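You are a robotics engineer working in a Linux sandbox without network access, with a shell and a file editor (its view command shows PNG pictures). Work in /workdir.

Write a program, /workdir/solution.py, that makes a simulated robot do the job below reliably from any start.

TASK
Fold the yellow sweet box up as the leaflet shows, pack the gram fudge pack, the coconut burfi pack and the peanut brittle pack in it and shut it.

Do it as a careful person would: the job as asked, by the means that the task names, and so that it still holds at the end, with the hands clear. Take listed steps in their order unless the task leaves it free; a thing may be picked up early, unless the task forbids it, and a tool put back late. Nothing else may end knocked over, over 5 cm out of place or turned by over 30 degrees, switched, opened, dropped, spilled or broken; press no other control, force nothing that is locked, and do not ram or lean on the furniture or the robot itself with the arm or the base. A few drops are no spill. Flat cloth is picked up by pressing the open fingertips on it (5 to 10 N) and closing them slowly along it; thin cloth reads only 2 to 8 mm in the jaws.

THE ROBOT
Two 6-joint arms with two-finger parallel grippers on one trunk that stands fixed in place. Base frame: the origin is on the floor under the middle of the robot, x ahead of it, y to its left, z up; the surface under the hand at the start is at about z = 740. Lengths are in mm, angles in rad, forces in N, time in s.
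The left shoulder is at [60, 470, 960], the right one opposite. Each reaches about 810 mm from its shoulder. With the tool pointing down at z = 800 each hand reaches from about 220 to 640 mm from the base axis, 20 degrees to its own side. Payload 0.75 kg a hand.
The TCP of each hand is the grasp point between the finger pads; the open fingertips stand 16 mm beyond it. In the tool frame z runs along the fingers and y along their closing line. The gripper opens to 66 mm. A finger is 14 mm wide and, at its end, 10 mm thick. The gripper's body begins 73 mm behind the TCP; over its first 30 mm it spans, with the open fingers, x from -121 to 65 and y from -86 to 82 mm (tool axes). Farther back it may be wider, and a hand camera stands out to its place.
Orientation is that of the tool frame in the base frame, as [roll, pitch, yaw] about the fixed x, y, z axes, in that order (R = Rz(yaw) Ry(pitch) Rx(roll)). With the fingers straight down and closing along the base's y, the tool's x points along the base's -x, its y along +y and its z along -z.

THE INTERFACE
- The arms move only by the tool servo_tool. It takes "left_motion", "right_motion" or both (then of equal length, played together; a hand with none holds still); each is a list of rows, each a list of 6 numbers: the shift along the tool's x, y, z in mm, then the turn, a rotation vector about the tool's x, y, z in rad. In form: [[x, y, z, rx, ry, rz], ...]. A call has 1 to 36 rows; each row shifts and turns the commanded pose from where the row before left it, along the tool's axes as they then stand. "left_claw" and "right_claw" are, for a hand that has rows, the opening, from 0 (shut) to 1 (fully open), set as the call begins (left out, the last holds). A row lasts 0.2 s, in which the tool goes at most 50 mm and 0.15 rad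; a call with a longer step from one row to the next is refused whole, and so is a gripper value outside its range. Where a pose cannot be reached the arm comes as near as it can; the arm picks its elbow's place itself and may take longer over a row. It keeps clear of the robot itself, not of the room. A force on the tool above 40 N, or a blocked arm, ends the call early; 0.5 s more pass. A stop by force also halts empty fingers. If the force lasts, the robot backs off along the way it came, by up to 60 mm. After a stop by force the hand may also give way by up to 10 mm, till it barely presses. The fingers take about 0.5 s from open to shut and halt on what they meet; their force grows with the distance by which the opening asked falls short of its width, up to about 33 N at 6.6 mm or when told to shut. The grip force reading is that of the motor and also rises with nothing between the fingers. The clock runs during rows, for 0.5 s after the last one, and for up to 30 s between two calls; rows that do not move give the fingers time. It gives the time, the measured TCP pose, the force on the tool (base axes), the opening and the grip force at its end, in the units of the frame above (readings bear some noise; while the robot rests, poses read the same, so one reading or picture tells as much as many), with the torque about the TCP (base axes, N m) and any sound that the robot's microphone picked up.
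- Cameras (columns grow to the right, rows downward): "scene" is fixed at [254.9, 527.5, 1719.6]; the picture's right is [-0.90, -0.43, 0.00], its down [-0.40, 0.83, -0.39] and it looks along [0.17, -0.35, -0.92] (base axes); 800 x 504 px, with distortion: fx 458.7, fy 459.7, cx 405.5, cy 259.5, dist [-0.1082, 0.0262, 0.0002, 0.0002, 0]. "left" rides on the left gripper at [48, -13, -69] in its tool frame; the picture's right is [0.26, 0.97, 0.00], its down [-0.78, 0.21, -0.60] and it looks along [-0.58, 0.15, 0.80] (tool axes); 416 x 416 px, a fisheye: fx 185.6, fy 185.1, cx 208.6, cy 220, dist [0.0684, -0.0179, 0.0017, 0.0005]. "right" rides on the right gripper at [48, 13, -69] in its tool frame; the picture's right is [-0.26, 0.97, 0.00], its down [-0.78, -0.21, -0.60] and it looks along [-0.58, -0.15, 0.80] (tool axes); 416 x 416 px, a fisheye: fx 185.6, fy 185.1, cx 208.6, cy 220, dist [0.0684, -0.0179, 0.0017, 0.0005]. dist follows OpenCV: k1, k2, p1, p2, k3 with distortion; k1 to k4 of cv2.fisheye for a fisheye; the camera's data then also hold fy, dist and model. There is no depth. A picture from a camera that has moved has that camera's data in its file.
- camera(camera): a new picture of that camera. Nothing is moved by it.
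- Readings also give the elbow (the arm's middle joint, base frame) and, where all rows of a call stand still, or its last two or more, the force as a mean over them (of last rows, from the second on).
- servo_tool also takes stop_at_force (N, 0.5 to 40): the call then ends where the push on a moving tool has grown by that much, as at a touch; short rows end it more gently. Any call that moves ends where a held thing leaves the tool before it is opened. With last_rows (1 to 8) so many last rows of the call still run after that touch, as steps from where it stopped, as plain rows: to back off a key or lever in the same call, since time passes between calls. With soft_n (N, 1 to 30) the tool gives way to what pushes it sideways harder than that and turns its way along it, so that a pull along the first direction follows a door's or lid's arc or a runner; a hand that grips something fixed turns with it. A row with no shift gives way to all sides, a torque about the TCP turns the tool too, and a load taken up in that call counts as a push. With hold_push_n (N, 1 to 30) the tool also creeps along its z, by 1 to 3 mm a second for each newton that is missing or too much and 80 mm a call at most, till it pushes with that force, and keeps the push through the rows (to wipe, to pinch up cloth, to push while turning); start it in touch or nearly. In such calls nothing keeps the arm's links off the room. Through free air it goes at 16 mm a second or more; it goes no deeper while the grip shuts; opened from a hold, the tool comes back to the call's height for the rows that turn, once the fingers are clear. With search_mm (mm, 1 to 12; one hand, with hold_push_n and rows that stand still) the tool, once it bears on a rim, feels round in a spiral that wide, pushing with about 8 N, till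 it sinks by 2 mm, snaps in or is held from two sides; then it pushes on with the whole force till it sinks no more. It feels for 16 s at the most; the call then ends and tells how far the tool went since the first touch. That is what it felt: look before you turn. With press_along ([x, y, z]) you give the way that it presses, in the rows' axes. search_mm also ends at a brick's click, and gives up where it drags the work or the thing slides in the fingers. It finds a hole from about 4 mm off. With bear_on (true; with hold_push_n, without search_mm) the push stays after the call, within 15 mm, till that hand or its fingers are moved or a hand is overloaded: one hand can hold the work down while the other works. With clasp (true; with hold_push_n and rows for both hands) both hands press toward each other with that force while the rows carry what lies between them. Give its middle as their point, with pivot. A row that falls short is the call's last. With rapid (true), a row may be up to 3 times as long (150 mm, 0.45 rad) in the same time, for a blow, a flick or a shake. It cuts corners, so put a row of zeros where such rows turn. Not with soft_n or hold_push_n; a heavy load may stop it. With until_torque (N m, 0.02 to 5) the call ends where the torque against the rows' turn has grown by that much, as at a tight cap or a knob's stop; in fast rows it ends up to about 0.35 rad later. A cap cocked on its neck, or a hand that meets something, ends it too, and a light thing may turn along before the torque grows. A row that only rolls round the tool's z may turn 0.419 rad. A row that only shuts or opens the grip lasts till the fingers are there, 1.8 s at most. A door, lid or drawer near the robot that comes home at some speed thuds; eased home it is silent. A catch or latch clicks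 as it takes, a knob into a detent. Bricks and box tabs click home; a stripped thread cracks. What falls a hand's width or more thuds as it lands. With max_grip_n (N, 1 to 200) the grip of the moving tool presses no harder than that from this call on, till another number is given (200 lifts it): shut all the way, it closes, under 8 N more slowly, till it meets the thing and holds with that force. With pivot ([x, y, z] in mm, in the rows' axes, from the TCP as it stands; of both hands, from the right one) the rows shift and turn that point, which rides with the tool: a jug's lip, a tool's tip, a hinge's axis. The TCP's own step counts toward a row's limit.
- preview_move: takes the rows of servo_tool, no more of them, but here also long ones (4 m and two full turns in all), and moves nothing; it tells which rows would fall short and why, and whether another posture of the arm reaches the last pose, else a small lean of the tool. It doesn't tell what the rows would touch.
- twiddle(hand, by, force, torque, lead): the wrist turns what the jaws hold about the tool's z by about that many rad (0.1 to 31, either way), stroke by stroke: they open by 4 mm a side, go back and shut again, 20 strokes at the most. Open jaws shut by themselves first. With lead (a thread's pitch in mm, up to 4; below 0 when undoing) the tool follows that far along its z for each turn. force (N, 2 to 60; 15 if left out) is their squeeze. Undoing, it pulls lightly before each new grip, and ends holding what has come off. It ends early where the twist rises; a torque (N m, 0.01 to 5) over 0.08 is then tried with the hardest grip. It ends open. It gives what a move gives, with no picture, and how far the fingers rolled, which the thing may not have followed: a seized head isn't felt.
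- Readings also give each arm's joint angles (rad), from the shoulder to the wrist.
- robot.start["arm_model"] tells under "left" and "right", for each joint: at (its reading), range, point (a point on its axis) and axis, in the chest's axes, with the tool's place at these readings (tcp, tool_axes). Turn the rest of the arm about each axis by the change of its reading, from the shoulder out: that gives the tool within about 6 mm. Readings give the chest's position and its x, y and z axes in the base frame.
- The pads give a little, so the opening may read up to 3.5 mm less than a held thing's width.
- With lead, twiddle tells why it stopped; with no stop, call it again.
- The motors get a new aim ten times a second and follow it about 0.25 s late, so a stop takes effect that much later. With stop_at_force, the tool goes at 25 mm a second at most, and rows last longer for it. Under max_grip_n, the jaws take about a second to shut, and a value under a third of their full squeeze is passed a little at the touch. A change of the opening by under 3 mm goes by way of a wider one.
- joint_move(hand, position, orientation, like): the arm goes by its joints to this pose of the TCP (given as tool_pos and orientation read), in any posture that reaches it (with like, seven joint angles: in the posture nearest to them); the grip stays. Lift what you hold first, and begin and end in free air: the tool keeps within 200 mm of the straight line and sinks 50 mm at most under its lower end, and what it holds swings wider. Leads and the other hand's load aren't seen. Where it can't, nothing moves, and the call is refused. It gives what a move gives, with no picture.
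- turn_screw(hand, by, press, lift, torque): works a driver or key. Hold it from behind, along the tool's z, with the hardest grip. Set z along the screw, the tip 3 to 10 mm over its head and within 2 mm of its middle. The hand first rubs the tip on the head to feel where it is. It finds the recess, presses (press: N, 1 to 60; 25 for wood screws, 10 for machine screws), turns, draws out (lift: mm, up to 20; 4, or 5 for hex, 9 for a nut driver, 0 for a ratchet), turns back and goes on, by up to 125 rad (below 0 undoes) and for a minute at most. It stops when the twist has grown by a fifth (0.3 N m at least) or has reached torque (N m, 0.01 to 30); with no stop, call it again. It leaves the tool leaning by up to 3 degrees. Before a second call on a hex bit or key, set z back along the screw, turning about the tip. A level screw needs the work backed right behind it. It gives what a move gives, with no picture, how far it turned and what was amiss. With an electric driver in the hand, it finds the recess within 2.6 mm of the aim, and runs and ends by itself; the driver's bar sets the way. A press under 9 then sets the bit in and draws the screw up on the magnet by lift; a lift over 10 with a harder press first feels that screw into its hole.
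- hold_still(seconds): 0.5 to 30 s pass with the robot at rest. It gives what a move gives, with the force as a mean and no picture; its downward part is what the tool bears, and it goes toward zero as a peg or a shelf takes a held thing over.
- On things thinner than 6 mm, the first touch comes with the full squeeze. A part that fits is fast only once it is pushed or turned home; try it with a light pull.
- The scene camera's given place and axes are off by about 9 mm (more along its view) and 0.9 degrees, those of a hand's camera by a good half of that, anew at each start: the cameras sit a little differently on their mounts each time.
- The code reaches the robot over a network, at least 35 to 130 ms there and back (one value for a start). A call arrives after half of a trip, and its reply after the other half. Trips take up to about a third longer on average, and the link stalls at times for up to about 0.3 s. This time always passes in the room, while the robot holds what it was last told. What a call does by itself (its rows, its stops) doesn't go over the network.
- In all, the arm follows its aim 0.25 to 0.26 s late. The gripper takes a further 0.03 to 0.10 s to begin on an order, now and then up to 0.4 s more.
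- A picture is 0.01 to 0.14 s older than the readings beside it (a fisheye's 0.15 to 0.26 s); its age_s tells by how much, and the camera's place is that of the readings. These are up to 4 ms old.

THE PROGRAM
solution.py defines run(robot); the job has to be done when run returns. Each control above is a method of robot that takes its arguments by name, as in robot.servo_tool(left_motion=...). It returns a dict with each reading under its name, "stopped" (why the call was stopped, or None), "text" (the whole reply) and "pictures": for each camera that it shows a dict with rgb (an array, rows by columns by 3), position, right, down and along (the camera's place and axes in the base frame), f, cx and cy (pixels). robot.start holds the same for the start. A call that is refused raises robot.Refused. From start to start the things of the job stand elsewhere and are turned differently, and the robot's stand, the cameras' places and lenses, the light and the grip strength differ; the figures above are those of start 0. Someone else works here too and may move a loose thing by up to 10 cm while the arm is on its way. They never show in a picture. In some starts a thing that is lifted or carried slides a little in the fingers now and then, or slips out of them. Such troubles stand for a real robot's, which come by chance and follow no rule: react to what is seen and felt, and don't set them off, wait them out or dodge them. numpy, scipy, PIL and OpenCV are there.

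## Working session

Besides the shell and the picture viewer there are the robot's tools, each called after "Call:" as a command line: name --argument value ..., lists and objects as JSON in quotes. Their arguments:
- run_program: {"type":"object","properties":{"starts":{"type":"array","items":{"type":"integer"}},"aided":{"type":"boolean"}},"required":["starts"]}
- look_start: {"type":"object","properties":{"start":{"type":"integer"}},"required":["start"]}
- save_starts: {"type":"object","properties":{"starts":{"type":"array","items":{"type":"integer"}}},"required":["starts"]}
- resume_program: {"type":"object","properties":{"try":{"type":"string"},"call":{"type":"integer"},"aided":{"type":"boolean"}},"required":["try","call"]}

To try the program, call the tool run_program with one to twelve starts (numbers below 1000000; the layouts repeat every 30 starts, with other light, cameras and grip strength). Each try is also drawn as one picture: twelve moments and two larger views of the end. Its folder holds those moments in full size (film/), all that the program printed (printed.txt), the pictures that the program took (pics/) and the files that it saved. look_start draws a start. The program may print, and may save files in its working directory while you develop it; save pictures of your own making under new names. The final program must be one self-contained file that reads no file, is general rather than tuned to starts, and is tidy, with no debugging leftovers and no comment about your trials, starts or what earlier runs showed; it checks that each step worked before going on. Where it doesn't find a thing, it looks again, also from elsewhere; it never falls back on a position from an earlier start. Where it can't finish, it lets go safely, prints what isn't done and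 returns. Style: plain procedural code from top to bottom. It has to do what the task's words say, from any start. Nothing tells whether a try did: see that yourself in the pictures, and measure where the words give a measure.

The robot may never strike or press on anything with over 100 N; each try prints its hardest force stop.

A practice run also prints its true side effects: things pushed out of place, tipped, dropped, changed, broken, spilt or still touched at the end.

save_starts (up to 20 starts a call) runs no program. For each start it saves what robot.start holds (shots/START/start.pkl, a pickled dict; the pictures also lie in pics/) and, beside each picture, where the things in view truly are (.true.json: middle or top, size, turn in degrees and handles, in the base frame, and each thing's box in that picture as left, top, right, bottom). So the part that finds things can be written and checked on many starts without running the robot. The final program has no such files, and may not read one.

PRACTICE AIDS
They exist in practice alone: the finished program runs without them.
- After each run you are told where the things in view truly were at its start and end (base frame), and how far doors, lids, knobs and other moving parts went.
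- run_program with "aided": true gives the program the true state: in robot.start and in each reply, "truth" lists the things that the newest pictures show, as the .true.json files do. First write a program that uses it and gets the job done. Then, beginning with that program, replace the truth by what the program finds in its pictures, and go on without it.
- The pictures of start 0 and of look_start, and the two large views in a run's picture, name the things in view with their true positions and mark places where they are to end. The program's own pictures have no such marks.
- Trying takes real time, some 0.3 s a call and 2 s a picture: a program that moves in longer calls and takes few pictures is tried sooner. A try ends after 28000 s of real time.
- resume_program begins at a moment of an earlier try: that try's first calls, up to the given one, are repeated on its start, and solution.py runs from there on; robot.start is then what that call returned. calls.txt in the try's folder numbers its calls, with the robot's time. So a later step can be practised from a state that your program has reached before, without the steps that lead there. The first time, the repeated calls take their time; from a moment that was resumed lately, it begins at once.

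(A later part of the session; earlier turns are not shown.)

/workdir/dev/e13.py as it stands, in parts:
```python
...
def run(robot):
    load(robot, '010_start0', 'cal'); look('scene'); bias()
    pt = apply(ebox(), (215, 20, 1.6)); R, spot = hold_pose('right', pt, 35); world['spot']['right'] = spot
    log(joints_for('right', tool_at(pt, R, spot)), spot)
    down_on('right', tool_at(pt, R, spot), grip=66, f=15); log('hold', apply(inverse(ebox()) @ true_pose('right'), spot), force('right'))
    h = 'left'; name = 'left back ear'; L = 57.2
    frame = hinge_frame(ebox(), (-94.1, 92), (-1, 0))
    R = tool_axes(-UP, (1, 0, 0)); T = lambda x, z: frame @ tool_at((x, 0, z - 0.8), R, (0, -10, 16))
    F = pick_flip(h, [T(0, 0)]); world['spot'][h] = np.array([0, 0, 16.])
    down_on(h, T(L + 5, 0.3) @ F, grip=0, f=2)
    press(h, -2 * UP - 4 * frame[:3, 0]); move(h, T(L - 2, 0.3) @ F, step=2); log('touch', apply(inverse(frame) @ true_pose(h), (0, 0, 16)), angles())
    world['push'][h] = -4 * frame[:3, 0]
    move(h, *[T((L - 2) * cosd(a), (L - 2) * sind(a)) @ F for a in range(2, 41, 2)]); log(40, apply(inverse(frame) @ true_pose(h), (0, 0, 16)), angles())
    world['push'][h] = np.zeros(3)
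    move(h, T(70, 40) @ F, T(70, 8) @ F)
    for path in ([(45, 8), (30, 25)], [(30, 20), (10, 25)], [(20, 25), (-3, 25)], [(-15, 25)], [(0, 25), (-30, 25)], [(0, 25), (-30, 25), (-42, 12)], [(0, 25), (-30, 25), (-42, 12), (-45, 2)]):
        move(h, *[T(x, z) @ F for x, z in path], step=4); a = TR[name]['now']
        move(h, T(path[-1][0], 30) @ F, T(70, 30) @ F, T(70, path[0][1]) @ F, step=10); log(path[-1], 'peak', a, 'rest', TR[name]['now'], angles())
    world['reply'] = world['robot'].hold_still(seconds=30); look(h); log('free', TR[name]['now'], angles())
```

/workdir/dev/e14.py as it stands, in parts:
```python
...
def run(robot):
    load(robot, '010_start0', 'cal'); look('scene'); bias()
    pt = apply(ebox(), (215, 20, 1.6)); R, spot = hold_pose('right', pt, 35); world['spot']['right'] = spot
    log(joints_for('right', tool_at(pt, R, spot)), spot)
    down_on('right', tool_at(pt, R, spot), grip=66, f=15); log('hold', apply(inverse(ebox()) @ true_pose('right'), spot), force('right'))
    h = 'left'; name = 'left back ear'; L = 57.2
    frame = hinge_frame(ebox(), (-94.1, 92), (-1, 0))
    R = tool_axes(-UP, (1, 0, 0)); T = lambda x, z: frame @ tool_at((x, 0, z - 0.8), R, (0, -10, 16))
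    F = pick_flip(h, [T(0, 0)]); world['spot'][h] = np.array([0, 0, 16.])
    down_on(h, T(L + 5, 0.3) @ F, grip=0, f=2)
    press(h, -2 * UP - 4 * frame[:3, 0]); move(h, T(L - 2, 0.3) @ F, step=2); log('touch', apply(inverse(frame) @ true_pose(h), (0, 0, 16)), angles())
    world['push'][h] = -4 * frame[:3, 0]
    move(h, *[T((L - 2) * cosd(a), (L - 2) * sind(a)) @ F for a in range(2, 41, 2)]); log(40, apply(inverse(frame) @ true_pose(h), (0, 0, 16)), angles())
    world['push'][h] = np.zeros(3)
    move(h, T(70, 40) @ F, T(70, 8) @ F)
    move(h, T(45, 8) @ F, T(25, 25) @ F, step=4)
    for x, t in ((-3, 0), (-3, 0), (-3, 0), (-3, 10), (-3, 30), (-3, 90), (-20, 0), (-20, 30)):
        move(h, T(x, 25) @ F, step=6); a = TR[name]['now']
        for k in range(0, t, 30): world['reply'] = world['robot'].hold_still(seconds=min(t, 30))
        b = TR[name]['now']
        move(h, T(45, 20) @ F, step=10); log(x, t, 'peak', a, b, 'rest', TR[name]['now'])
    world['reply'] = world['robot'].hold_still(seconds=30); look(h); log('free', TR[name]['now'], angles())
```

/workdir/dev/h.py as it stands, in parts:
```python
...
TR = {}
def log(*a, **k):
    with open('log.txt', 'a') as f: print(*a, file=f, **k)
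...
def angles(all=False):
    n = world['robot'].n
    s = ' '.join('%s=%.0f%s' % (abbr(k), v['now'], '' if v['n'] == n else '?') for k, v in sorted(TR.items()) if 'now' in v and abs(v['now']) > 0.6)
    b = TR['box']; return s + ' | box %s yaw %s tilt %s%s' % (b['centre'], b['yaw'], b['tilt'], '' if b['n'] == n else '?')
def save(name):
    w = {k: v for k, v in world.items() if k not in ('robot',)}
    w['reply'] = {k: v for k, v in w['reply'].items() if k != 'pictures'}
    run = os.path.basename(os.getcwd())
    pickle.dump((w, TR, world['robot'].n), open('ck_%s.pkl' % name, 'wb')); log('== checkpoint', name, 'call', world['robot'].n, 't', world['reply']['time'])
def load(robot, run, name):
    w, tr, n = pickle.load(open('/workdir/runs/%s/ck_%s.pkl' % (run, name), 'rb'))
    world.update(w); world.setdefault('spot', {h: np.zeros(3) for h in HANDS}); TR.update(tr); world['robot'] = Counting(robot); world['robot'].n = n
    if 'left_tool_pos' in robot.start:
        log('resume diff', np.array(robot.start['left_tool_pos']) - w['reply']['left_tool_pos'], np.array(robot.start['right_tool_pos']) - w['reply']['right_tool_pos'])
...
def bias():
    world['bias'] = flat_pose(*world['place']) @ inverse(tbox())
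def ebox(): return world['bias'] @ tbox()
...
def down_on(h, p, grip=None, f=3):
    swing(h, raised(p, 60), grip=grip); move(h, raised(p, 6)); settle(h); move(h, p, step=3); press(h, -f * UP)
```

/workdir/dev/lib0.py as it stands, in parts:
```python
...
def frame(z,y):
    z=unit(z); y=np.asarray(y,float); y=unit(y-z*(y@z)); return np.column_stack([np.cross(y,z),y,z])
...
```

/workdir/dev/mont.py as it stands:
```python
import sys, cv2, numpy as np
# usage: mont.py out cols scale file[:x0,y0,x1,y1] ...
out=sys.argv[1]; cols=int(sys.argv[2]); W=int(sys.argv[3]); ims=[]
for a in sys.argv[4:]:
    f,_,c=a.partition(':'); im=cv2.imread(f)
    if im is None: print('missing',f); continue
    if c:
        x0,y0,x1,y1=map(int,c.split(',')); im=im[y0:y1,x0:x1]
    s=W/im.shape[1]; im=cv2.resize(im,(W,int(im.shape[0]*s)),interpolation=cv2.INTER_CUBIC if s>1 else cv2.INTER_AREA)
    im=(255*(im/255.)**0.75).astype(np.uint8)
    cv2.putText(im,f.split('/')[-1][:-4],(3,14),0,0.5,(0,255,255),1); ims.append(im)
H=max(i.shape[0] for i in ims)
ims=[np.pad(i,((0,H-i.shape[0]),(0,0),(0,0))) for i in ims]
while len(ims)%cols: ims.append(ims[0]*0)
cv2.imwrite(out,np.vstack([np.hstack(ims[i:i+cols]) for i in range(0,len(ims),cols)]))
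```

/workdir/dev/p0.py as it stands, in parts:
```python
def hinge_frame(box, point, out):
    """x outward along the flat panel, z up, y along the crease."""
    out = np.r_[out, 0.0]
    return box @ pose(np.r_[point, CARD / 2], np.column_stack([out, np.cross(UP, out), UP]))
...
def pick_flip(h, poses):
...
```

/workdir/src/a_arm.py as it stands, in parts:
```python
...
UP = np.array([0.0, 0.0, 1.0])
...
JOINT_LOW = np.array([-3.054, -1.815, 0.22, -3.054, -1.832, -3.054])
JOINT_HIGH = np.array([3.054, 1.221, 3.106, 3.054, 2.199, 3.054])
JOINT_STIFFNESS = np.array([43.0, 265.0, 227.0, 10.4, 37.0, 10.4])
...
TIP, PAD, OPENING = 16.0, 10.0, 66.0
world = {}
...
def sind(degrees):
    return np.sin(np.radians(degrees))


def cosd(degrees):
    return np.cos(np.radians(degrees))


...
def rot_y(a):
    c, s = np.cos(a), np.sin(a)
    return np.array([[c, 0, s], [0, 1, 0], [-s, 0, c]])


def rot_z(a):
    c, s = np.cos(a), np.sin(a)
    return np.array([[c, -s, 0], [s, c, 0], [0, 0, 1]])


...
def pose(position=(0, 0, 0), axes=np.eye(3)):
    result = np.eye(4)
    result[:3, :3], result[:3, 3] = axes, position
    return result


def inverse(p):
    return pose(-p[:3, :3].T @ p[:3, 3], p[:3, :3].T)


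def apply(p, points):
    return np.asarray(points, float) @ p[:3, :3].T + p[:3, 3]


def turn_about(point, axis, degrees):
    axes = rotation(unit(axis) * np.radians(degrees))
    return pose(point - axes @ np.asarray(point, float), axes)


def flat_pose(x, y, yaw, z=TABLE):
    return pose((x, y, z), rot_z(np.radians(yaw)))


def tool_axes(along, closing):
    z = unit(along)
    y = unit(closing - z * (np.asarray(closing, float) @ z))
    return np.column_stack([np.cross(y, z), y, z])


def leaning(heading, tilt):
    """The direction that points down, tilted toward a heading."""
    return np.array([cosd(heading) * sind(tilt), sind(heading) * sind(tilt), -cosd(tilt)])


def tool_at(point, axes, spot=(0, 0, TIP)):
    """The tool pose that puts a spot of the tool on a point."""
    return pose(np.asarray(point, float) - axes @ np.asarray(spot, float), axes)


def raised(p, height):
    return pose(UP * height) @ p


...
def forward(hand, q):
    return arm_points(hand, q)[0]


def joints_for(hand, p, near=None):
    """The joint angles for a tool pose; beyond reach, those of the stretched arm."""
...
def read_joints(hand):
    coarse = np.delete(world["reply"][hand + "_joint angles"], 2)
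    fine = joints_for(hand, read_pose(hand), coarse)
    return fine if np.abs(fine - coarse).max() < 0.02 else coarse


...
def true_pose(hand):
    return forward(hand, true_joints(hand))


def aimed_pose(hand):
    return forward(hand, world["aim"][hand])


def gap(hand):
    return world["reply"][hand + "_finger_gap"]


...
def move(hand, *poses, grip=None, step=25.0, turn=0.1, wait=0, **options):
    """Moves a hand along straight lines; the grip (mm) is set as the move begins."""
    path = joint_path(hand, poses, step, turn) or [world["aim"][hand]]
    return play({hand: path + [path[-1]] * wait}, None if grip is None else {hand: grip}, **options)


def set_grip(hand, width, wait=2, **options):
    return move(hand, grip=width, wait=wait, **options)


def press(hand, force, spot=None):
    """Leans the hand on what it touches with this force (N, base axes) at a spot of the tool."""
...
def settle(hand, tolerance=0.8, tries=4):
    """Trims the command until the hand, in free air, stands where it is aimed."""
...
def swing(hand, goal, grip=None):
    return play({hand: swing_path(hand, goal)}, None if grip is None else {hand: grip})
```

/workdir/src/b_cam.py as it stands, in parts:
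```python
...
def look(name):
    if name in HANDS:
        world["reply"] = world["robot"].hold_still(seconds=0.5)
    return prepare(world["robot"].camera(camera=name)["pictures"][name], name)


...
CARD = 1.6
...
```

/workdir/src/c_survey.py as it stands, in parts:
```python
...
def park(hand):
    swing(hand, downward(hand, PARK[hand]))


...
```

```bash
cd /workdir; python3 - <<'E'
s=open('dev/e13.py').read()
a=s.index("    for path in"); b=s.index("    world['reply'] = ")
s=s[:a]+'''    move(h, T(45, 8) @ F, T(25, 25) @ F, step=4)
    for x in (15, 5, -5, -15, -25, -25, -25, -15, -5, 5, 15, 25, 35, 45, 55, 45):
        move(h, T(x, 25) @ F, step=6, wait=3); a = TR[name]['now']
        q = read_joints(h); c = joints_for(h, world['command'][h], q); tau = JOINT_STIFFNESS * (c - q)
        Fr = np.array(world['reply'][h + '_ft_force']); fr = hinge_frame(ebox(), (-94.1, 92), (-1, 0))
        log(x, a, 'F', Fr @ frame[:3, :3], 'M', np.array(world['reply'][h + '_moment']) * 100, 'tau', tau * 100, apply(inverse(fr) @ true_pose(h), (0, 0, 16)))
'''+s[b:]
open('dev/e14.py','w').write(s)
E
./b dev/p0.py dev/e14.py
```

```text
(no output)
```

Call:
resume_program --try "010_start0" --call 46 --aided true

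```text
start 0: the program ran to its end; ended at 172 s after 41 calls; force stops 0; side effects: sweet box right inner is still touched; picture: runs/024_start0/film.png
truly, at the start (base frame, mm): yellow sweet box middle [347.0, 310.0, 741.0], turned -107.0 degrees; gram fudge pack middle [419.0, -28.0, 753.0], turned -109.0 degrees; yellow sweet box inside top [351.0, 309.0, 742.0], turned -107.0 degrees; coconut burfi pack middle [489.0, -54.0, 753.0], turned -114.0 degrees; peanut brittle pack middle [559.0, -81.0, 753.0], turned -110.0 degrees; yellow sweet box back wall middle [440.0, 282.0, 741.0], turned to -0.0 degrees (shut 90.0, open 0.0); yellow sweet box front wall middle [254.0, 338.0, 741.0], turned to 0.0 degrees (shut 90.0, open 0.0); yellow sweet box left outer wall middle [385.0, 438.0, 741.0], turned to -0.0 degrees (shut 90.0, open 0.0); yellow sweet box left back ear middle [474.0, 399.0, 741.0], turned to 0.0 degrees (shut 90.0, open 0.0); yellow sweet box left front ear middle [290.0, 454.0, 741.0], turned to -0.0 degrees (shut 90.0, open 0.0); yellow sweet box left wall top middle [397.0, 476.0, 741.0], turned to 0.0 degrees (shut 90.0, open 0.0); yellow sweet box right outer wall middle [309.0, 182.0, 741.0], turned to 0.0 degrees (shut 90.0, open 0.0); yellow sweet box right back ear middle [404.0, 166.0, 741.0], turned to 0.0 degrees (shut 90.0, open 0.0); yellow sweet box right front ear middle [220.0, 221.0, 741.0], turned to -0.0 degrees (shut 90.0, open 0.0); yellow sweet box left inner wall middle [408.0, 512.0, 741.0], turned to 0.0 degrees (shut 90.0, open 0.0); yellow sweet box lid middle [532.0, 255.0, 741.0], turned to -0.0 degrees (shut 90.0, open 0.0)
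truly, at the end (base frame, mm): yellow sweet box middle [349.0, 305.0, 741.0], turned -108.0 degrees; gram fudge pack middle [419.0, -28.0, 753.0], turned -109.0 degrees; yellow sweet box inside top [353.0, 304.0, 743.0], turned -108.0 degrees; coconut burfi pack middle [489.0, -54.0, 753.0], turned -114.0 degrees; peanut brittle pack middle [559.0, -81.0, 753.0], turned -110.0 degrees; yellow sweet box right inner wall middle [284.0, 104.0, 741.0], turned to 0.6 degrees (shut 90.0, open 0.0); yellow sweet box left back ear middle [472.0, 375.0, 767.0], turned to 67.0 degrees (shut 90.0, open 0.0); yellow sweet box right wall top middle [296.0, 140.0, 741.0], turned to -0.6 degrees (shut 90.0, open 0.0); yellow sweet box right outer wall middle [308.0, 178.0, 741.0], turned to -0.0 degrees (shut 90.0, open 0.0); yellow sweet box left outer wall middle [389.0, 432.0, 741.0], turned to 0.0 degrees (shut 90.0, open 0.0); yellow sweet box left wall top middle [401.0, 469.0, 741.0], turned to -0.0 degrees (shut 90.0, open 0.0); yellow sweet box left inner wall middle [413.0, 506.0, 741.0], turned to -0.0 degrees (shut 90.0, open 0.0); yellow sweet box left lid wing middle [569.0, 355.0, 741.0], turned to 0.1 degrees (shut 90.0, open 0.0); yellow sweet box right back ear middle [403.0, 160.0, 741.0], turned to 0.1 degrees (shut 90.0, open 0.0); yellow sweet box right front ear middle [220.0, 218.0, 741.0], turned to -0.0 degrees (shut 90.0, open 0.0); yellow sweet box back wall middle [442.0, 275.0, 741.0], turned to 0.0 degrees (shut 90.0, open 0.0)
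truly, parts that move: yellow sweet box back wall turns from 90 (shut) to 0 (open) degrees: -0 at the start, -0 to 0.2 on the way, 0 at the end; yellow sweet box front wall turns from 90 (shut) to 0 (open) degrees: 0 at the start, 0 to 0 on the way, 0 at the end; yellow sweet box left outer wall turns from 90 (shut) to 0 (open) degrees: -0 at the start, -0 to -0 on the way, 0 at the end; yellow sweet box left back ear turns from 90 (shut) to 0 (open) degrees: 0 at the start, 0 to 125.4 on the way, 67 at the end; yellow sweet box left front ear turns from 90 (shut) to 0 (open) degrees: -0 at the start, -0 to -0 on the way, 0 at the end; yellow sweet box left wall top turns from 90 (shut) to 0 (open) degrees: 0 at the start, 0 to 0 on the way, -0 at the end; yellow sweet box right outer wall turns from 90 (shut) to 0 (open) degrees: 0 at the start, 0 to 0 on the way, -0 at the end; yellow sweet box right back ear turns from 90 (shut) to 0 (open) degrees: 0 at the start, 0 to 0.1 on the way, 0.1 at the end
```

```bash
cd /workdir; ./lastlog
```

```text
## /workdir/runs/024_start0
resume diff [-0.2  0.3  0.3] [-0.3  0.5  0.2]
[ 1.2  0.9  1.4 -0.   0.3 -0. ] [ 7.  0. 16.]
hold [215.9  19.3   2. ] [ 5.8 10.6 16.4]
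touch [61.8 -2.6 -0.3]  | box [347.0, 306.0, 741.0] yaw -107.0 tilt 0
40 [40.2 -5.6 43.3] lbe=51 | box [349.0, 305.0, 741.0] yaw -108.0 tilt 0
15 67.6 F [ 2.7 -6.3 -0.9] M [11. 30. -7.] tau [  13.5 -304.6   68.5    1.5  -31.3    8.1] [31.2  1.9 29.5]
5 79.8 F [ 0.7 -8.9 -2.1] M [ 7. 27. -7.] tau [   2.2 -382.6   23.5    1.3  -25.5    7.5] [19.8  2.6 27.8]
-5 90.4 F [ 1.4 -9.3 -3.7] M [ 5. 30.  2.] tau [  -0.8 -403.2   29.     0.5  -28.7    5.3] [ 9.4  2.7 27.5]
-15 106.5 F [ 2.7 -7.9 -2.6] M [12. 28. -9.] tau [  25.6 -421.7   -2.4    0.6  -14.3   11.5] [ 1.9  2.5 26.9]
-25 125.1 F [ 1.3 -7.6 -2.7] M [11. 27. -2.] tau [  19.1 -421.3   -2.5    2.6  -15.5    6.4] [-8.5  2.3 26.9]
-25 125.3 F [ 2.4 -8.1 -2.8] M [12. 22. -5.] tau [  20.1 -393.1  -49.1    1.    -4.6    7.8] [-8.6  2.4 26.9]
-25 125.4 F [ 1.6 -7.1 -1.9] M [ 9. 24. -4.] tau [  18.6 -376.8  -65.4    1.    -4.2    7.4] [-8.8  2.5 27. ]
-15 109.5 F [-0.2  4.3 -1.7] M [ -4. -28.  -2.] tau [ -15.5 -175.2 -173.1    2.3   -5.     0.4] [ 0.3  2.5 27.8]
-5 92.6 F [0.1 8.5 0.1] M [-12. -27.   4.] tau [ -27.6  256.3 -214.1   -3.9   -3.6    2.9] [ 8.3  2.9 28. ]
5 81.3 F [-0.2  9.3  5.2] M [-11. -22.   8.] tau [ -28.1  504.7 -152.4   -3.1  -12.9   -3.9] [18.3  3.7 26.1]
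15 71.0 F [-1.   7.5  3.3] M [ -4. -22.   9.] tau [ -24.4  389.3 -164.2   -5.8   -2.6   -1.2] [28.3  4.3 24.2]
25 67.0 F [-1.8  9.4  1.8] M [ -2. -26.  -3.] tau [-19.8 312.2 -81.5  -4.5 -26.7   0.2] [38.8  4.9 23.8]
35 67.0 F [-1.3  9.2  1.8] M [ -3. -28.   0.] tau [-26.9 245.8 -58.9  -4.4 -20.7   0.5] [48.2  4.7 23. ]
45 67.0 F [-1.8  7.1  1.3] M [  2. -29.   2.] tau [ -21.7  282.  -133.7   -4.4  -13.1    1.7] [58.6  5.6 22.9]
55 67.0 F [-1.4  8.8  1.5] M [  0. -27.  -2.] tau [-20.2 166.7 -81.5  -4.4  -5.2   0. ] [68.9  5.2 21.6]
45 67.0 F [ 2.3 -7.4 -5.4] M [ 3. -7. -6.] tau [   4.9 -878.7  256.9   -7.8  -44.6   12.7] [58.9  3.6 22.3]
free 67.0 lbe=67 | box [349.0, 305.0, 741.0] yaw -108.0 tilt 0
```

```bash
cd /workdir
cat > dev/e15.py <<'E'
def hold_pose(h, point, tilt):
    out = np.asarray(point) - world['shoulder'][h]; head = np.degrees(np.arctan2(out[1], out[0]))
    R = tool_axes(leaning(head, tilt), np.cross(UP, out))
    return R, np.array([7.0, 0, 16]) if (R[:, 0] @ UP) < 0 else np.array([-7.0, 0, 16])
def wait(t): world['reply'] = world['robot'].hold_still(seconds=t)
def run(robot):
    load(robot, '010_start0', 'cal'); look('scene'); bias()
    pt = apply(ebox(), (215, 20, 1.6)); R, spot = hold_pose('right', pt, 35); world['spot']['right'] = spot
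    down_on('right', tool_at(pt, R, spot), grip=66, f=15)
    h = 'left'; name = 'left back ear'; L = 57.2
    frame = hinge_frame(ebox(), (-94.1, 92), (-1, 0))
    R = tool_axes(-UP, (1, 0, 0)); T = lambda x, z: frame @ tool_at((x, 0, z - 0.8), R, (0, -10, 16))
    F = pick_flip(h, [T(0, 0)]); world['spot'][h] = np.array([0, 0, 16.])
    down_on(h, T(L + 5, 0.3) @ F, grip=0, f=2)
    press(h, -2 * UP - 4 * frame[:3, 0]); move(h, T(L - 2, 0.3) @ F, step=2)
    world['push'][h] = -4 * frame[:3, 0]
    move(h, *[T((L - 2) * cosd(a), (L - 2) * sind(a)) @ F for a in range(2, 41, 2)]); world['push'][h] = np.zeros(3)
    move(h, T(70, 40) @ F, T(70, 8) @ F, T(45, 8) @ F, T(25, 25) @ F, T(-3, 25) @ F, step=6); wait(10); a = TR[name]['now']
    move(h, T(45, 20) @ F, step=10); log('peak', a, 'rest', TR[name]['now'])
    for z, t in ((20, 0), (3, 0), (3, 10)):
        move(h, T(45, 65) @ F, T(10, 65) @ F, T(35, 25) @ F, T(35, z) @ F, step=10)
        if t: wait(t)
        a = TR[name]['now']; move(h, T(35, 65) @ F); log('low', a, 'rest', TR[name]['now'])
    name = 'front wall'; L = 72.5
    frame = hinge_frame(ebox(), (-40, -61), (0, -1))
    R = rot_y(np.radians(-10)) @ tool_axes(-UP, (1, 0, 0)); F = pick_flip(h, [T(0, 0)])
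    log(T(L + 5, 0.3)[:3, 3], T(L + 5, 0.3)[:3, 2])
    move(h, raised(aimed_pose(h), 40))
    down_on(h, T(L + 5, 0.3) @ F, grip=0, f=2); log((true_pose(h) - aimed_pose(h))[:3, 3]); look('scene')
    press(h, -2 * UP - 4 * frame[:3, 0]); move(h, T(L - 2, 0.3) @ F, step=2); log('touch', apply(inverse(frame) @ true_pose(h), (0, 0, 16)), angles())
    world['push'][h] = -4 * frame[:3, 0]
    move(h, *[T((L - 2) * cosd(a), (L - 2) * sind(a)) @ F for a in range(2, 41, 2)]); world['push'][h] = np.zeros(3); log(angles())
    move(h, T(90, 40) @ F, T(90, 8) @ F); log(angles())
    R = tool_axes(-UP, (1, 0, 0))
    move(h, T(65, 8) @ F, T(35, 35) @ F, T(0, 45) @ F, T(-35, 40) @ F, T(-55, 22) @ F, step=6); log(angles()); wait(10); look('scene')
    move(h, T(-30, 45) @ F, T(25, 55) @ F, T(25, 100) @ F, step=10); log(angles()); look('scene')
    save('front')
E
./b dev/p0.py dev/e15.py
```

```text
(no output)
```

Call:
resume_program --try "010_start0" --call 46 --aided true

```text
start 0: the program ran to its end; ended at 192 s after 49 calls; force stops 0; side effects: sweet box right inner is still touched; picture: runs/025_start0/film.png
truly, at the start (base frame, mm): yellow sweet box middle [347.0, 310.0, 741.0], turned -107.0 degrees; gram fudge pack middle [419.0, -28.0, 753.0], turned -109.0 degrees; yellow sweet box inside top [351.0, 309.0, 742.0], turned -107.0 degrees; coconut burfi pack middle [489.0, -54.0, 753.0], turned -114.0 degrees; peanut brittle pack middle [559.0, -81.0, 753.0], turned -110.0 degrees; yellow sweet box back wall middle [440.0, 282.0, 741.0], turned to -0.0 degrees (shut 90.0, open 0.0); yellow sweet box front wall middle [254.0, 338.0, 741.0], turned to 0.0 degrees (shut 90.0, open 0.0); yellow sweet box left outer wall middle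 [385.0, 438.0, 741.0], turned to -0.0 degrees (shut 90.0, open 0.0); yellow sweet box left back ear middle [474.0, 399.0, 741.0], turned to 0.0 degrees (shut 90.0, open 0.0); yellow sweet box left front ear middle [290.0, 454.0, 741.0], turned to -0.0 degrees (shut 90.0, open 0.0); yellow sweet box left wall top middle [397.0, 476.0, 741.0], turned to 0.0 degrees (shut 90.0, open 0.0); yellow sweet box right outer wall middle [309.0, 182.0, 741.0], turned to 0.0 degrees (shut 90.0, open 0.0); yellow sweet box right back ear middle [404.0, 166.0, 741.0], turned to 0.0 degrees (shut 90.0, open 0.0); yellow sweet box right front ear middle [220.0, 221.0, 741.0], turned to -0.0 degrees (shut 90.0, open 0.0); yellow sweet box left inner wall middle [408.0, 512.0, 741.0], turned to 0.0 degrees (shut 90.0, open 0.0); yellow sweet box lid middle [532.0, 255.0, 741.0], turned to -0.0 degrees (shut 90.0, open 0.0)
truly, at the end (base frame, mm): yellow sweet box middle [348.0, 305.0, 741.0], turned -108.0 degrees; gram fudge pack middle [419.0, -28.0, 753.0], turned -109.0 degrees; yellow sweet box inside top [352.0, 303.0, 743.0], turned -108.0 degrees; coconut burfi pack middle [489.0, -54.0, 753.0], turned -114.0 degrees; peanut brittle pack middle [559.0, -81.0, 753.0], turned -110.0 degrees; yellow sweet box right inner wall middle [285.0, 103.0, 741.0], turned to 0.6 degrees (shut 90.0, open 0.0); yellow sweet box right wall top middle [296.0, 140.0, 741.0], turned to -0.5 degrees (shut 90.0, open 0.0); yellow sweet box right outer wall middle [308.0, 177.0, 741.0], turned to -0.0 degrees (shut 90.0, open 0.0); yellow sweet box right back ear middle [403.0, 160.0, 741.0], turned to 0.0 degrees (shut 90.0, open 0.0); yellow sweet box right front ear middle [220.0, 218.0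, 741.0], turned to -0.0 degrees (shut 90.0, open 0.0); yellow sweet box front wall middle [256.0, 334.0, 741.0], turned to -0.0 degrees (shut 90.0, open 0.0); yellow sweet box left front ear middle [294.0, 450.0, 741.0], turned to -0.0 degrees (shut 90.0, open 0.0); yellow sweet box left outer wall middle [389.0, 432.0, 741.0], turned to 0.0 degrees (shut 90.0, open 0.0); yellow sweet box right lid wing middle [499.0, 137.0, 741.0], turned to 0.0 degrees (shut 90.0, open 0.0); yellow sweet box left wall top middle [400.0, 469.0, 741.0], turned to -0.0 degrees (shut 90.0, open 0.0); yellow sweet box back wall middle [441.0, 275.0, 741.0], turned to 0.0 degrees (shut 90.0, open 0.0)
truly, parts that move: yellow sweet box back wall turns from 90 (shut) to 0 (open) degrees: -0 at the start, -0 to 0.1 on the way, 0 at the end; yellow sweet box front wall turns from 90 (shut) to 0 (open) degrees: 0 at the start, 0 to 0 on the way, -0 at the end; yellow sweet box left outer wall turns from 90 (shut) to 0 (open) degrees: -0 at the start, -0 to -0 on the way, 0 at the end; yellow sweet box left back ear turns from 90 (shut) to 0 (open) degrees: 0 at the start, -0.1 to 86.6 on the way, 12.9 at the end; yellow sweet box left front ear turns from 90 (shut) to 0 (open) degrees: -0 at the start, -0 to -0 on the way, -0 at the end; yellow sweet box left wall top turns from 90 (shut) to 0 (open) degrees: 0 at the start, 0 to 0 on the way, -0 at the end; yellow sweet box right outer wall turns from 90 (shut) to 0 (open) degrees: 0 at the start, 0 to 0 on the way, -0 at the end; yellow sweet box right back ear turns from 90 (shut) to 0 (open) degrees: 0 at the start, 0 to 0 on the way, 0 at the end
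```

```bash
cd /workdir; ./lastlog; ls runs/025_start0/pics | tail -8
```

```text
## /workdir/runs/025_start0
resume diff [-0.2  0.3  0.3] [-0.3  0.5  0.2]
peak 86.6 rest 49.6
low 16.5 rest 33.3
low -0.0 rest 16.6
low -0.1 rest 12.9
[220.5 388.6 757.8] [-0.2  0.1 -1. ]
[-2.   0.5  9.7]
touch [72.6  0.  10.7] lbe=13? | box [348.0, 305.0, 741.0] yaw -108.0 tilt 0
lbe=13? | box [348.0, 305.0, 741.0] yaw -108.0 tilt 0
lbe=13? | box [348.0, 305.0, 741.0] yaw -108.0 tilt 0
lbe=13 | box [348.0, 305.0, 741.0] yaw -108.0 tilt 0
lbe=13? | box [348.0, 305.0, 741.0] yaw -108.0 tilt 0
== checkpoint front call 95 t 191.8
060_scene.json
060_scene.png
108_scene.json
108_scene.png
117_scene.json
117_scene.png
119_scene.json
119_scene.png
```

```bash
cd /workdir; python3 dev/mont.py tmp/m.png 1 900 runs/025_start0/pics/108_scene.png:250,150,700,504; grep -n -i "short\|near\|clear" runs/025_start0/calls.txt | head -5; sed -n 76,84p runs/025_start0/calls.txt | cut -c1-200
```

```text
76 151.5 s servo_tool
77 152.5 s servo_tool
78 155.7 s servo_tool
79 156.9 s servo_tool
80 157.7 s servo_tool
81 158.5 s servo_tool
82 159.3 s servo_tool
83 160.2 s servo_tool
84 161.2 s servo_tool
```

View /workdir/tmp/m.png

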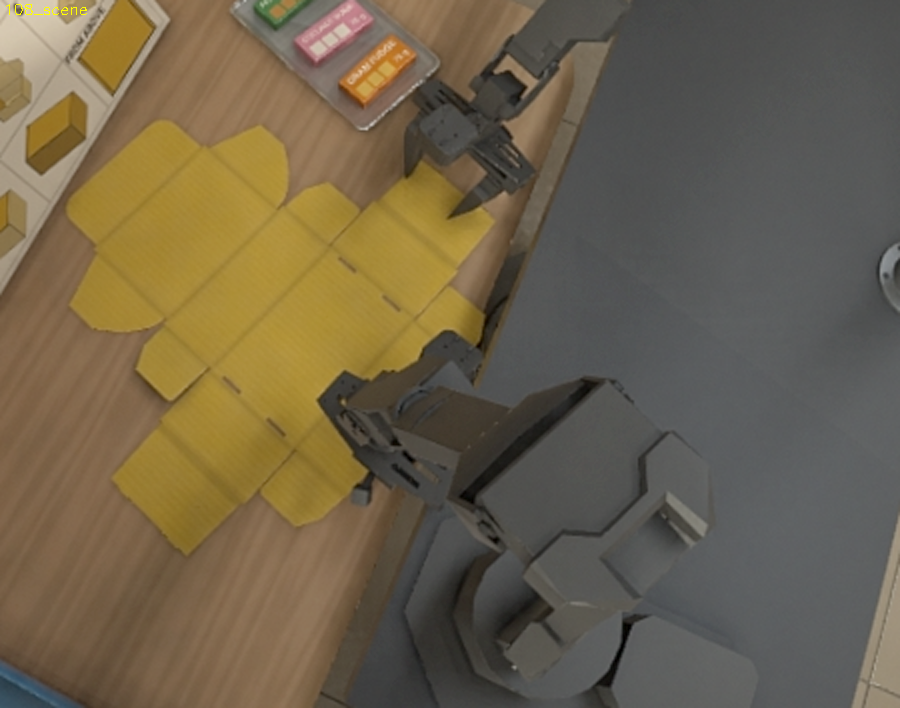

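```bash
cd /workdir
cat > src/d_box.py <<'E'


# ---------------------------------------------------------------- the box as a chain of panels

def side_panels(side, s):
    corners = {
        "outer": [(97, -62.2), (169.5, -62.2), (169.5, 62.2), (97, 62.2)],
        "top": [(169.5, -59), (175.3, -59), (175.3, 59), (169.5, 59)],
        "inner": [(175.3, -59), (245.7, -56), (245.7, 56), (175.3, 59)],
        "front ear": [(94.1, -131.7), (128, -129.5), (151.2, -114.5), (151.2, -66), (94.1, -63.5)],
        "back ear": [(94.1, 63.5), (151.2, 66), (151.2, 115), (128, 130), (94.1, 132)],
        "wing": [(87.5, 137), (98, 137), (110, 141.5), (126.5, 153.5), (151.9, 185), (151.9, 226), (87.5, 249)]}
    parents = {"outer": "floor", "top": side + " outer", "inner": side + " top", "front ear": "front",
               "back ear": "back", "wing": "lid"}
    return {side + " " + name: (parents[name], (s * points[0][0], 0), (s, 0), np.array(points)[::s] * [s, 1])
            for name, points in corners.items()}


# name: parent, a point of the crease, the way the flat panel points from it, corners on the flat blank
PANELS = {
    "floor": (None, (0, 0), (1, 0), np.array([(-97, -61), (97, -61), (97, 61), (-97, 61)])),
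    "front": ("floor", (0, -61), (0, -1), np.array([(-94.1, -133.2), (94.1, -133.2), (94.1, -61), (-94.1, -61)])),
    "back": ("floor", (0, 61), (0, 1), np.array([(-94.1, 61), (94.1, 61), (94.1, 133.8), (-94.1, 133.8)])),
    "lid": ("back", (0, 133.8), (0, 1), np.array([(-87.5, 133.8), (87.5, 133.8), (87.5, 253.6), (-87.5, 253.6)])),
    "tuck": ("lid", (0, 253.6), (0, 1), np.array([
        (-83.7, 253.6), (83.7, 253.6), (83.7, 300), (79.5, 310.5), (73.5, 316.5), (63, 321.2), (-63, 321.2),
        (-73.5, 316.5), (-79.5, 310.5), (-83.7, 300)])),
    **side_panels("left", -1), **side_panels("right", 1)}


def panel_poses(box, folds):
    """For each panel, the pose that takes it from the flat blank to where it is."""
    poses = {"floor": box}
    for name, (parent, point, out, _) in PANELS.items():
        if parent:
            poses[name] = poses[parent] @ turn_about(np.r_[point, CARD / 2], (out[1], -out[0], 0), folds[name])
    return poses


def crease(name, along=0.0, **folds):
    """A frame on a crease: x the way the unfolded panel points, z to its inner side.

    It lies at the blank's coordinate along; folds replace the angles last seen."""
    parent, point, out, _ = PANELS[name]
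    point, out = np.r_[point + along * np.abs(out[::-1]), CARD / 2], np.r_[out, 0.0]
    frame = pose(point, np.column_stack([out, np.cross(UP, out), UP]))
    return panel_poses(world["box"], {**world["fold"], **folds})[parent] @ frame


def folded(frame, degrees):
    return frame @ pose(axes=rot_y(-np.radians(degrees)))
E
cat > src/f_fold.py <<'E'


# ---------------------------------------------------------------- basic moves

FLIP = pose(axes=rot_z(np.pi))


def easier_flip(hand, poses):
    """Of the two ways to hold the jaws through these poses, the one that suits the wrist."""
    def cost(flip):
        q, worst = None, 0
        for p in poses:
            q = joints_for(hand, p @ flip, q)
            worst = max(worst, np.abs(q[3::2]).max() + 10 * np.maximum(q - JOINT_HIGH, JOINT_LOW - q).clip(0).max())
        return worst
    return min((np.eye(4), FLIP), key=cost)


def pause(seconds):
    world["reply"] = world["robot"].hold_still(seconds=seconds)


def set_down(hand, p, grip, force, spot=(0, 0, TIP)):
    """Brings the fingertips down on a flat surface and leans on it."""
    swing(hand, raised(p, 60), grip=grip)
    move(hand, raised(p, 6))
    settle(hand)
    move(hand, p, step=3)
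    press(hand, -force * UP, spot)


def let_up(hand, height=60):
    press(hand, (0, 0, 0))
    move(hand, raised(aimed_pose(hand), height))


def slide(hand, goal, force):
    """Slides the card under the pressing fingertips until the box lies at the goal."""
    change = goal @ inverse(world["box"])
    target = change @ aimed_pose(hand)
    way = target[:3, 3] - aimed_pose(hand)[:3, 3]
    press(hand, force * (0.4 * way / max(np.linalg.norm(way), 20) - UP))
    move(hand, target, step=8, turn=0.04)
    press(hand, -force * UP)
    world["box"] = goal


def hold_flap(point=(215, 20), grip=66):
    """The right hand pins the right flap to the table."""
    point = apply(world["box"], (*point, CARD))
    out = (point - world["shoulder"]["right"])[:2]
    tilt = np.interp(np.linalg.norm(out), (600, 735), (25, 48))
    axes = tool_axes(leaning(np.degrees(np.arctan2(out[1], out[0])), tilt), np.cross(UP, np.r_[out, 0]))
    set_down("right", tool_at(point, axes, (7, 0, TIP)), grip, 15, (7, 0, TIP))


def lift_edge(hand, name, along, length, top=42, push=4.0):
    """Lifts a flat panel: the shut fingers push against its edge, which clings to them as they rise."""
    frame = crease(name, along)
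    axes = tool_axes(-UP, (1, 0, 0))
    flip = easier_flip(hand, [frame @ tool_at((length, 0, 0), axes)])

    def finger(x, z):
        return frame @ tool_at((x, 0, z - CARD / 2), axes, (0, -PAD, TIP)) @ flip

    set_down(hand, finger(length + 6, 0.3), 0, 2)
    press(hand, -2 * UP - push * frame[:3, 0])
    move(hand, finger(length - 2, 0.3), step=2)
    world["push"][hand] = -push * frame[:3, 0]
    move(hand, *[finger((length - 2) * cosd(a), (length - 2) * sind(a)) for a in range(2, top + 1, 2)])
    world["push"][hand] = np.zeros(3)
    pause(3)
    move(hand, finger(length + 15, length * sind(top)), step=10)
    return finger


def raise_back_wall(peak=150, skew=25):
    """Takes the left wing in the jaws and swings the lid and the back wall over the floor."""
    lift_edge("left", "left wing", 205, 64.4)
    observe()
    axes = tool_axes((-cosd(skew), sind(skew), 0), UP)
    grasp = tool_at((40, 0, 0), axes)

    def holding(wall, wing):
        return folded(crease("left wing", 200, back=wall, lid=0), wing) @ grasp

    walls = np.arange(0, peak + 1, 3.0)
    path = [holding(a, np.interp(a, (0, 10, 45), (45, 45, 0))) for a in walls]
    flip = easier_flip("left", path)
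    path = [p @ flip for p in path]
    report("left", path[::10])
    outward = crease("left wing")[:3, 0]
    swing("left", pose(50 * outward + 40 * UP) @ path[0], grip=46)
    move("left", pose(45 * outward) @ path[0])
    settle("left")
    move("left", path[0], step=8)
    set_grip("left", 0)
    log("shut", gap("left"), angles())
    for i in range(0, len(path), 10):
        move("left", *path[i:i + 10]); log(walls[min(i + 9, len(path) - 1)], miss("left"), gap("left"), angles())
    pause(10)
    look("scene")
    back = [p for p, a in zip(path, walls) if a >= 90][::-1]
    move("left", *back[::2])
    set_grip("left", 40)
    move("left", aimed_pose("left") @ pose((0, 0, -60)))
E
cat >> dev/h.py <<'E'
def tname(n):
    side, _, rest = n.partition(' ')
    if n in ('front', 'back'): return n + ' wall'
    if n == 'tuck': return 'tuck flap'
    if n == 'lid': return n
    return side + ' ' + {'outer': 'outer wall', 'top': 'wall top', 'inner': 'inner wall', 'wing': 'lid wing'}.get(rest, rest)
def observe():
    look('scene')
    world['box'] = ebox()
    world['fold'] = {n: TR.get(tname(n), {}).get('now', 0.0) for n in PANELS}
    log('obs', angles())
def miss(h): return (true_pose(h) - aimed_pose(h))[:3, 3]
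def report(h, poses):
    q = None
    for p in poses:
        q = joints_for(h, p, q); e = np.linalg.norm((forward(h, q) - p)[:3, 3])
        log('   q', q, 'tip', p[:3, 3], ('OUT %.0f' % e if e > 0.5 else '') + (' LIMIT' if np.any(q > JOINT_HIGH) or np.any(q < JOINT_LOW) else ''))
E
cat > dev/e16.py <<'E'
def run(robot):
    load(robot, '010_start0', 'cal'); look('scene'); bias(); observe()
    p = world['box'] @ tool_at((0, 20, CARD), tool_axes(-UP, (1, 0, 0))); p = p @ easier_flip('left', [p])
    set_down('left', p, 66, 14); slide('left', flat_pose(310, 340, -80), 14); let_up('left'); park('left'); observe()
    hold_flap(); observe()
    raise_back_wall(); park('left'); observe()
    save('back')
E
./b dev/e16.py
```

```text
(no output)
```

Call:
resume_program --try "010_start0" --call 46 --aided true

```text
start 0: the program ran to its end; ended at 184 s after 61 calls; force stops 0; side effects: sweet box right inner is still touched; picture: runs/026_start0/film.png
truly, at the start (base frame, mm): yellow sweet box middle [347.0, 310.0, 741.0], turned -107.0 degrees; gram fudge pack middle [419.0, -28.0, 753.0], turned -109.0 degrees; yellow sweet box inside top [351.0, 309.0, 742.0], turned -107.0 degrees; coconut burfi pack middle [489.0, -54.0, 753.0], turned -114.0 degrees; peanut brittle pack middle [559.0, -81.0, 753.0], turned -110.0 degrees; yellow sweet box back wall middle [440.0, 282.0, 741.0], turned to -0.0 degrees (shut 90.0, open 0.0); yellow sweet box front wall middle [254.0, 338.0, 741.0], turned to 0.0 degrees (shut 90.0, open 0.0); yellow sweet box left outer wall middle [385.0, 438.0, 741.0], turned to -0.0 degrees (shut 90.0, open 0.0); yellow sweet box left back ear middle [474.0, 399.0, 741.0], turned to 0.0 degrees (shut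 90.0, open 0.0); yellow sweet box left front ear middle [290.0, 454.0, 741.0], turned to -0.0 degrees (shut 90.0, open 0.0); yellow sweet box left wall top middle [397.0, 476.0, 741.0], turned to 0.0 degrees (shut 90.0, open 0.0); yellow sweet box right outer wall middle [309.0, 182.0, 741.0], turned to 0.0 degrees (shut 90.0, open 0.0); yellow sweet box right back ear middle [404.0, 166.0, 741.0], turned to 0.0 degrees (shut 90.0, open 0.0); yellow sweet box right front ear middle [220.0, 221.0, 741.0], turned to -0.0 degrees (shut 90.0, open 0.0); yellow sweet box left inner wall middle [408.0, 512.0, 741.0], turned to 0.0 degrees (shut 90.0, open 0.0); yellow sweet box lid middle [532.0, 255.0, 741.0], turned to -0.0 degrees (shut 90.0, open 0.0)
truly, at the end (base frame, mm): yellow sweet box middle [361.0, 356.0, 742.0], turned -113.0 degrees; gram fudge pack middle [419.0, -28.0, 753.0], turned -109.0 degrees; yellow sweet box inside top [364.0, 355.0, 743.0], turned -113.0 degrees; coconut burfi pack middle [489.0, -54.0, 753.0], turned -114.0 degrees; peanut brittle pack middle [559.0, -81.0, 753.0], turned -110.0 degrees; yellow sweet box right inner wall middle [278.0, 162.0, 741.0], turned to 0.4 degrees (shut 90.0, open 0.0); yellow sweet box right wall top middle [293.0, 198.0, 741.0], turned to 0.5 degrees (shut 90.0, open 0.0); yellow sweet box right outer wall middle [308.0, 234.0, 742.0], turned to -1.3 degrees (shut 90.0, open 0.0); yellow sweet box right back ear middle [381.0, 218.0, 777.0], turned to -21.4 degrees (shut 90.0, open 0.0); yellow sweet box right front ear middle [225.0, 282.0, 743.0], turned to 1.3 degrees (shut 90.0, open 0.0); yellow sweet box right lid wing middle [377.0, 226.0, 875.0], turned to 0.0 degrees (shut 90.0, open 0.0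); yellow sweet box back wall middle [419.0, 332.0, 778.0], turned to 86.3 degrees (shut 90.0, open 0.0); yellow sweet box left front ear middle [320.0, 506.0, 742.0], turned to 1.2 degrees (shut 90.0, open 0.0); yellow sweet box front wall middle [271.0, 395.0, 742.0], turned to 0.0 degrees (shut 90.0, open 0.0); yellow sweet box lid middle [422.0, 331.0, 874.0], turned to 3.8 degrees (shut 90.0, open 0.0); yellow sweet box left lid wing middle [465.0, 437.0, 874.0], turned to 3.6 degrees (shut 90.0, open 0.0)
truly, parts that move: yellow sweet box back wall turns from 90 (shut) to 0 (open) degrees: -0 at the start, -0 to 86.3 on the way, 86.3 at the end; yellow sweet box front wall turns from 90 (shut) to 0 (open) degrees: 0 at the start, 0 to 0.2 on the way, 0 at the end; yellow sweet box left outer wall turns from 90 (shut) to 0 (open) degrees: -0 at the start, -0.5 to 9.1 on the way, 0.4 at the end; yellow sweet box left back ear turns from 90 (shut) to 0 (open) degrees: 0 at the start, -46.3 to 0.1 on the way, -22.6 at the end; yellow sweet box left front ear turns from 90 (shut) to 0 (open) degrees: -0 at the start, -0 to 8.6 on the way, 1.2 at the end; yellow sweet box left wall top turns from 90 (shut) to 0 (open) degrees: 0 at the start, -0.1 to 1.1 on the way, 0.6 at the end; yellow sweet box right outer wall turns from 90 (shut) to 0 (open) degrees: 0 at the start, -22.8 to 3.7 on the way, -1.3 at the end; yellow sweet box right back ear turns from 90 (shut) to 0 (open) degrees: 0 at the start, -46.3 to 1.2 on the way, -21.4 at the end
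```

```bash
cd /workdir; ./lastlog
```

```text
## /workdir/runs/026_start0
resume diff [-0.2  0.3  0.3] [-0.3  0.5  0.2]
obs  | box [347.0, 310.0, 741.0] yaw -107.0 tilt 0
obs  | box [333.0, 344.0, 741.0] yaw -108.0 tilt 0
obs  | box [333.0, 343.0, 741.0] yaw -108.0 tilt 0
obs llw=30 | box [336.0, 337.0, 741.0] yaw -110.0 tilt 0
   q [-0.   1.5  0.2  0.6  2.2  2.8] tip [572.  387.8 779.3] OUT 31 LIMIT
   q [-0.1  1.2  0.6  0.8  2.   2.1] tip [549.5 409.5 829.3]  LIMIT
   q [-0.2  1.   1.   0.8  2.   1.4] tip [508.7 427.2 867. ] 
   q [-0.3  0.7  1.6  0.8  1.7  0.7] tip [440.  451.7 886.6] 
   q [-0.5  0.6  2.   0.8  1.6 -0.1] tip [371.4 476.1 867. ] 
   q [-0.7  0.7  2.1  0.9  1.5 -0.9] tip [321.1 494.  813.7] 
shut 8.0 bw=2 llw=50 lid=6 rbe=1 rfe=1 | box [340.0, 337.0, 742.0] yaw -111.0 tilt 0
27.0 [-6.6  1.4 22.6] 1.6 bw=24 llw=4 lid=29 rbe=1 rfe=1 riw=6 row=-4 rwt=5 | box [355.0, 344.0, 765.0] yaw -112.0 tilt 6
57.0 [ 28.6 -14.4 -13.2] 1.6 bw=26 llw=2 lid=29 rbe=1 rfe=1 riw=6 row=-4 rwt=4 | box [355.0, 345.0, 766.0] yaw -112.0 tilt 6
87.0 [ 36.5  -7.8 -20.9] 1.6 bw=60 llw=-2 lid=25 rfe=3 row=4 | box [345.0, 351.0, 748.0] yaw -109.0 tilt 4
117.0 [ 44.4  -0.8 -15.8] 1.5 bw=60? llw=-6 low=1 lid=17 rbe=-1 rfe=1 riw=2 row=-4 rwt=1 | box [345.0, 351.0, 743.0] yaw -109.0 tilt 1
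147.0 [ 52.5   7.6 -11.6] 2.8 bw=60? lbe=-11 lfe=8 llw=-10 low=8 lwt=1 lid=4 rbe=-8 rfe=1? riw=4 row=-21 rwt=2 | box [353.0, 351.0, 754.0] yaw -112.0 tilt 8
150.0 [ 53.    8.8 -11.4] 3.9 bw=60? lbe=-16 lfe=9 llw=-10 low=9 lwt=1 lid=4 rbe=-16 rfe=1? riw=3 row=-23 rwt=2 | box [353.0, 352.0, 756.0] yaw -112.0 tilt 9
obs bw=86 lbe=-23? lfe=1 llw=4 lid=4 rbe=-21 rfe=1 row=-1 | box [361.0, 356.0, 742.0] yaw -113.0 tilt 0
== checkpoint back call 107 t 184.0
```

```bash
cd /workdir; ls runs/026_start0/pics/*.png | tail -4; python3 dev/mont.py tmp/m.png 2 700 $(ls runs/026_start0/pics/*scene.png | tail -2 | sed 's/$/:250,150,600,450/')
```

```text
runs/026_start0/pics/090_scene.png
runs/026_start0/pics/106_scene.png
runs/026_start0/pics/126_scene.png
runs/026_start0/pics/132_scene.png
```

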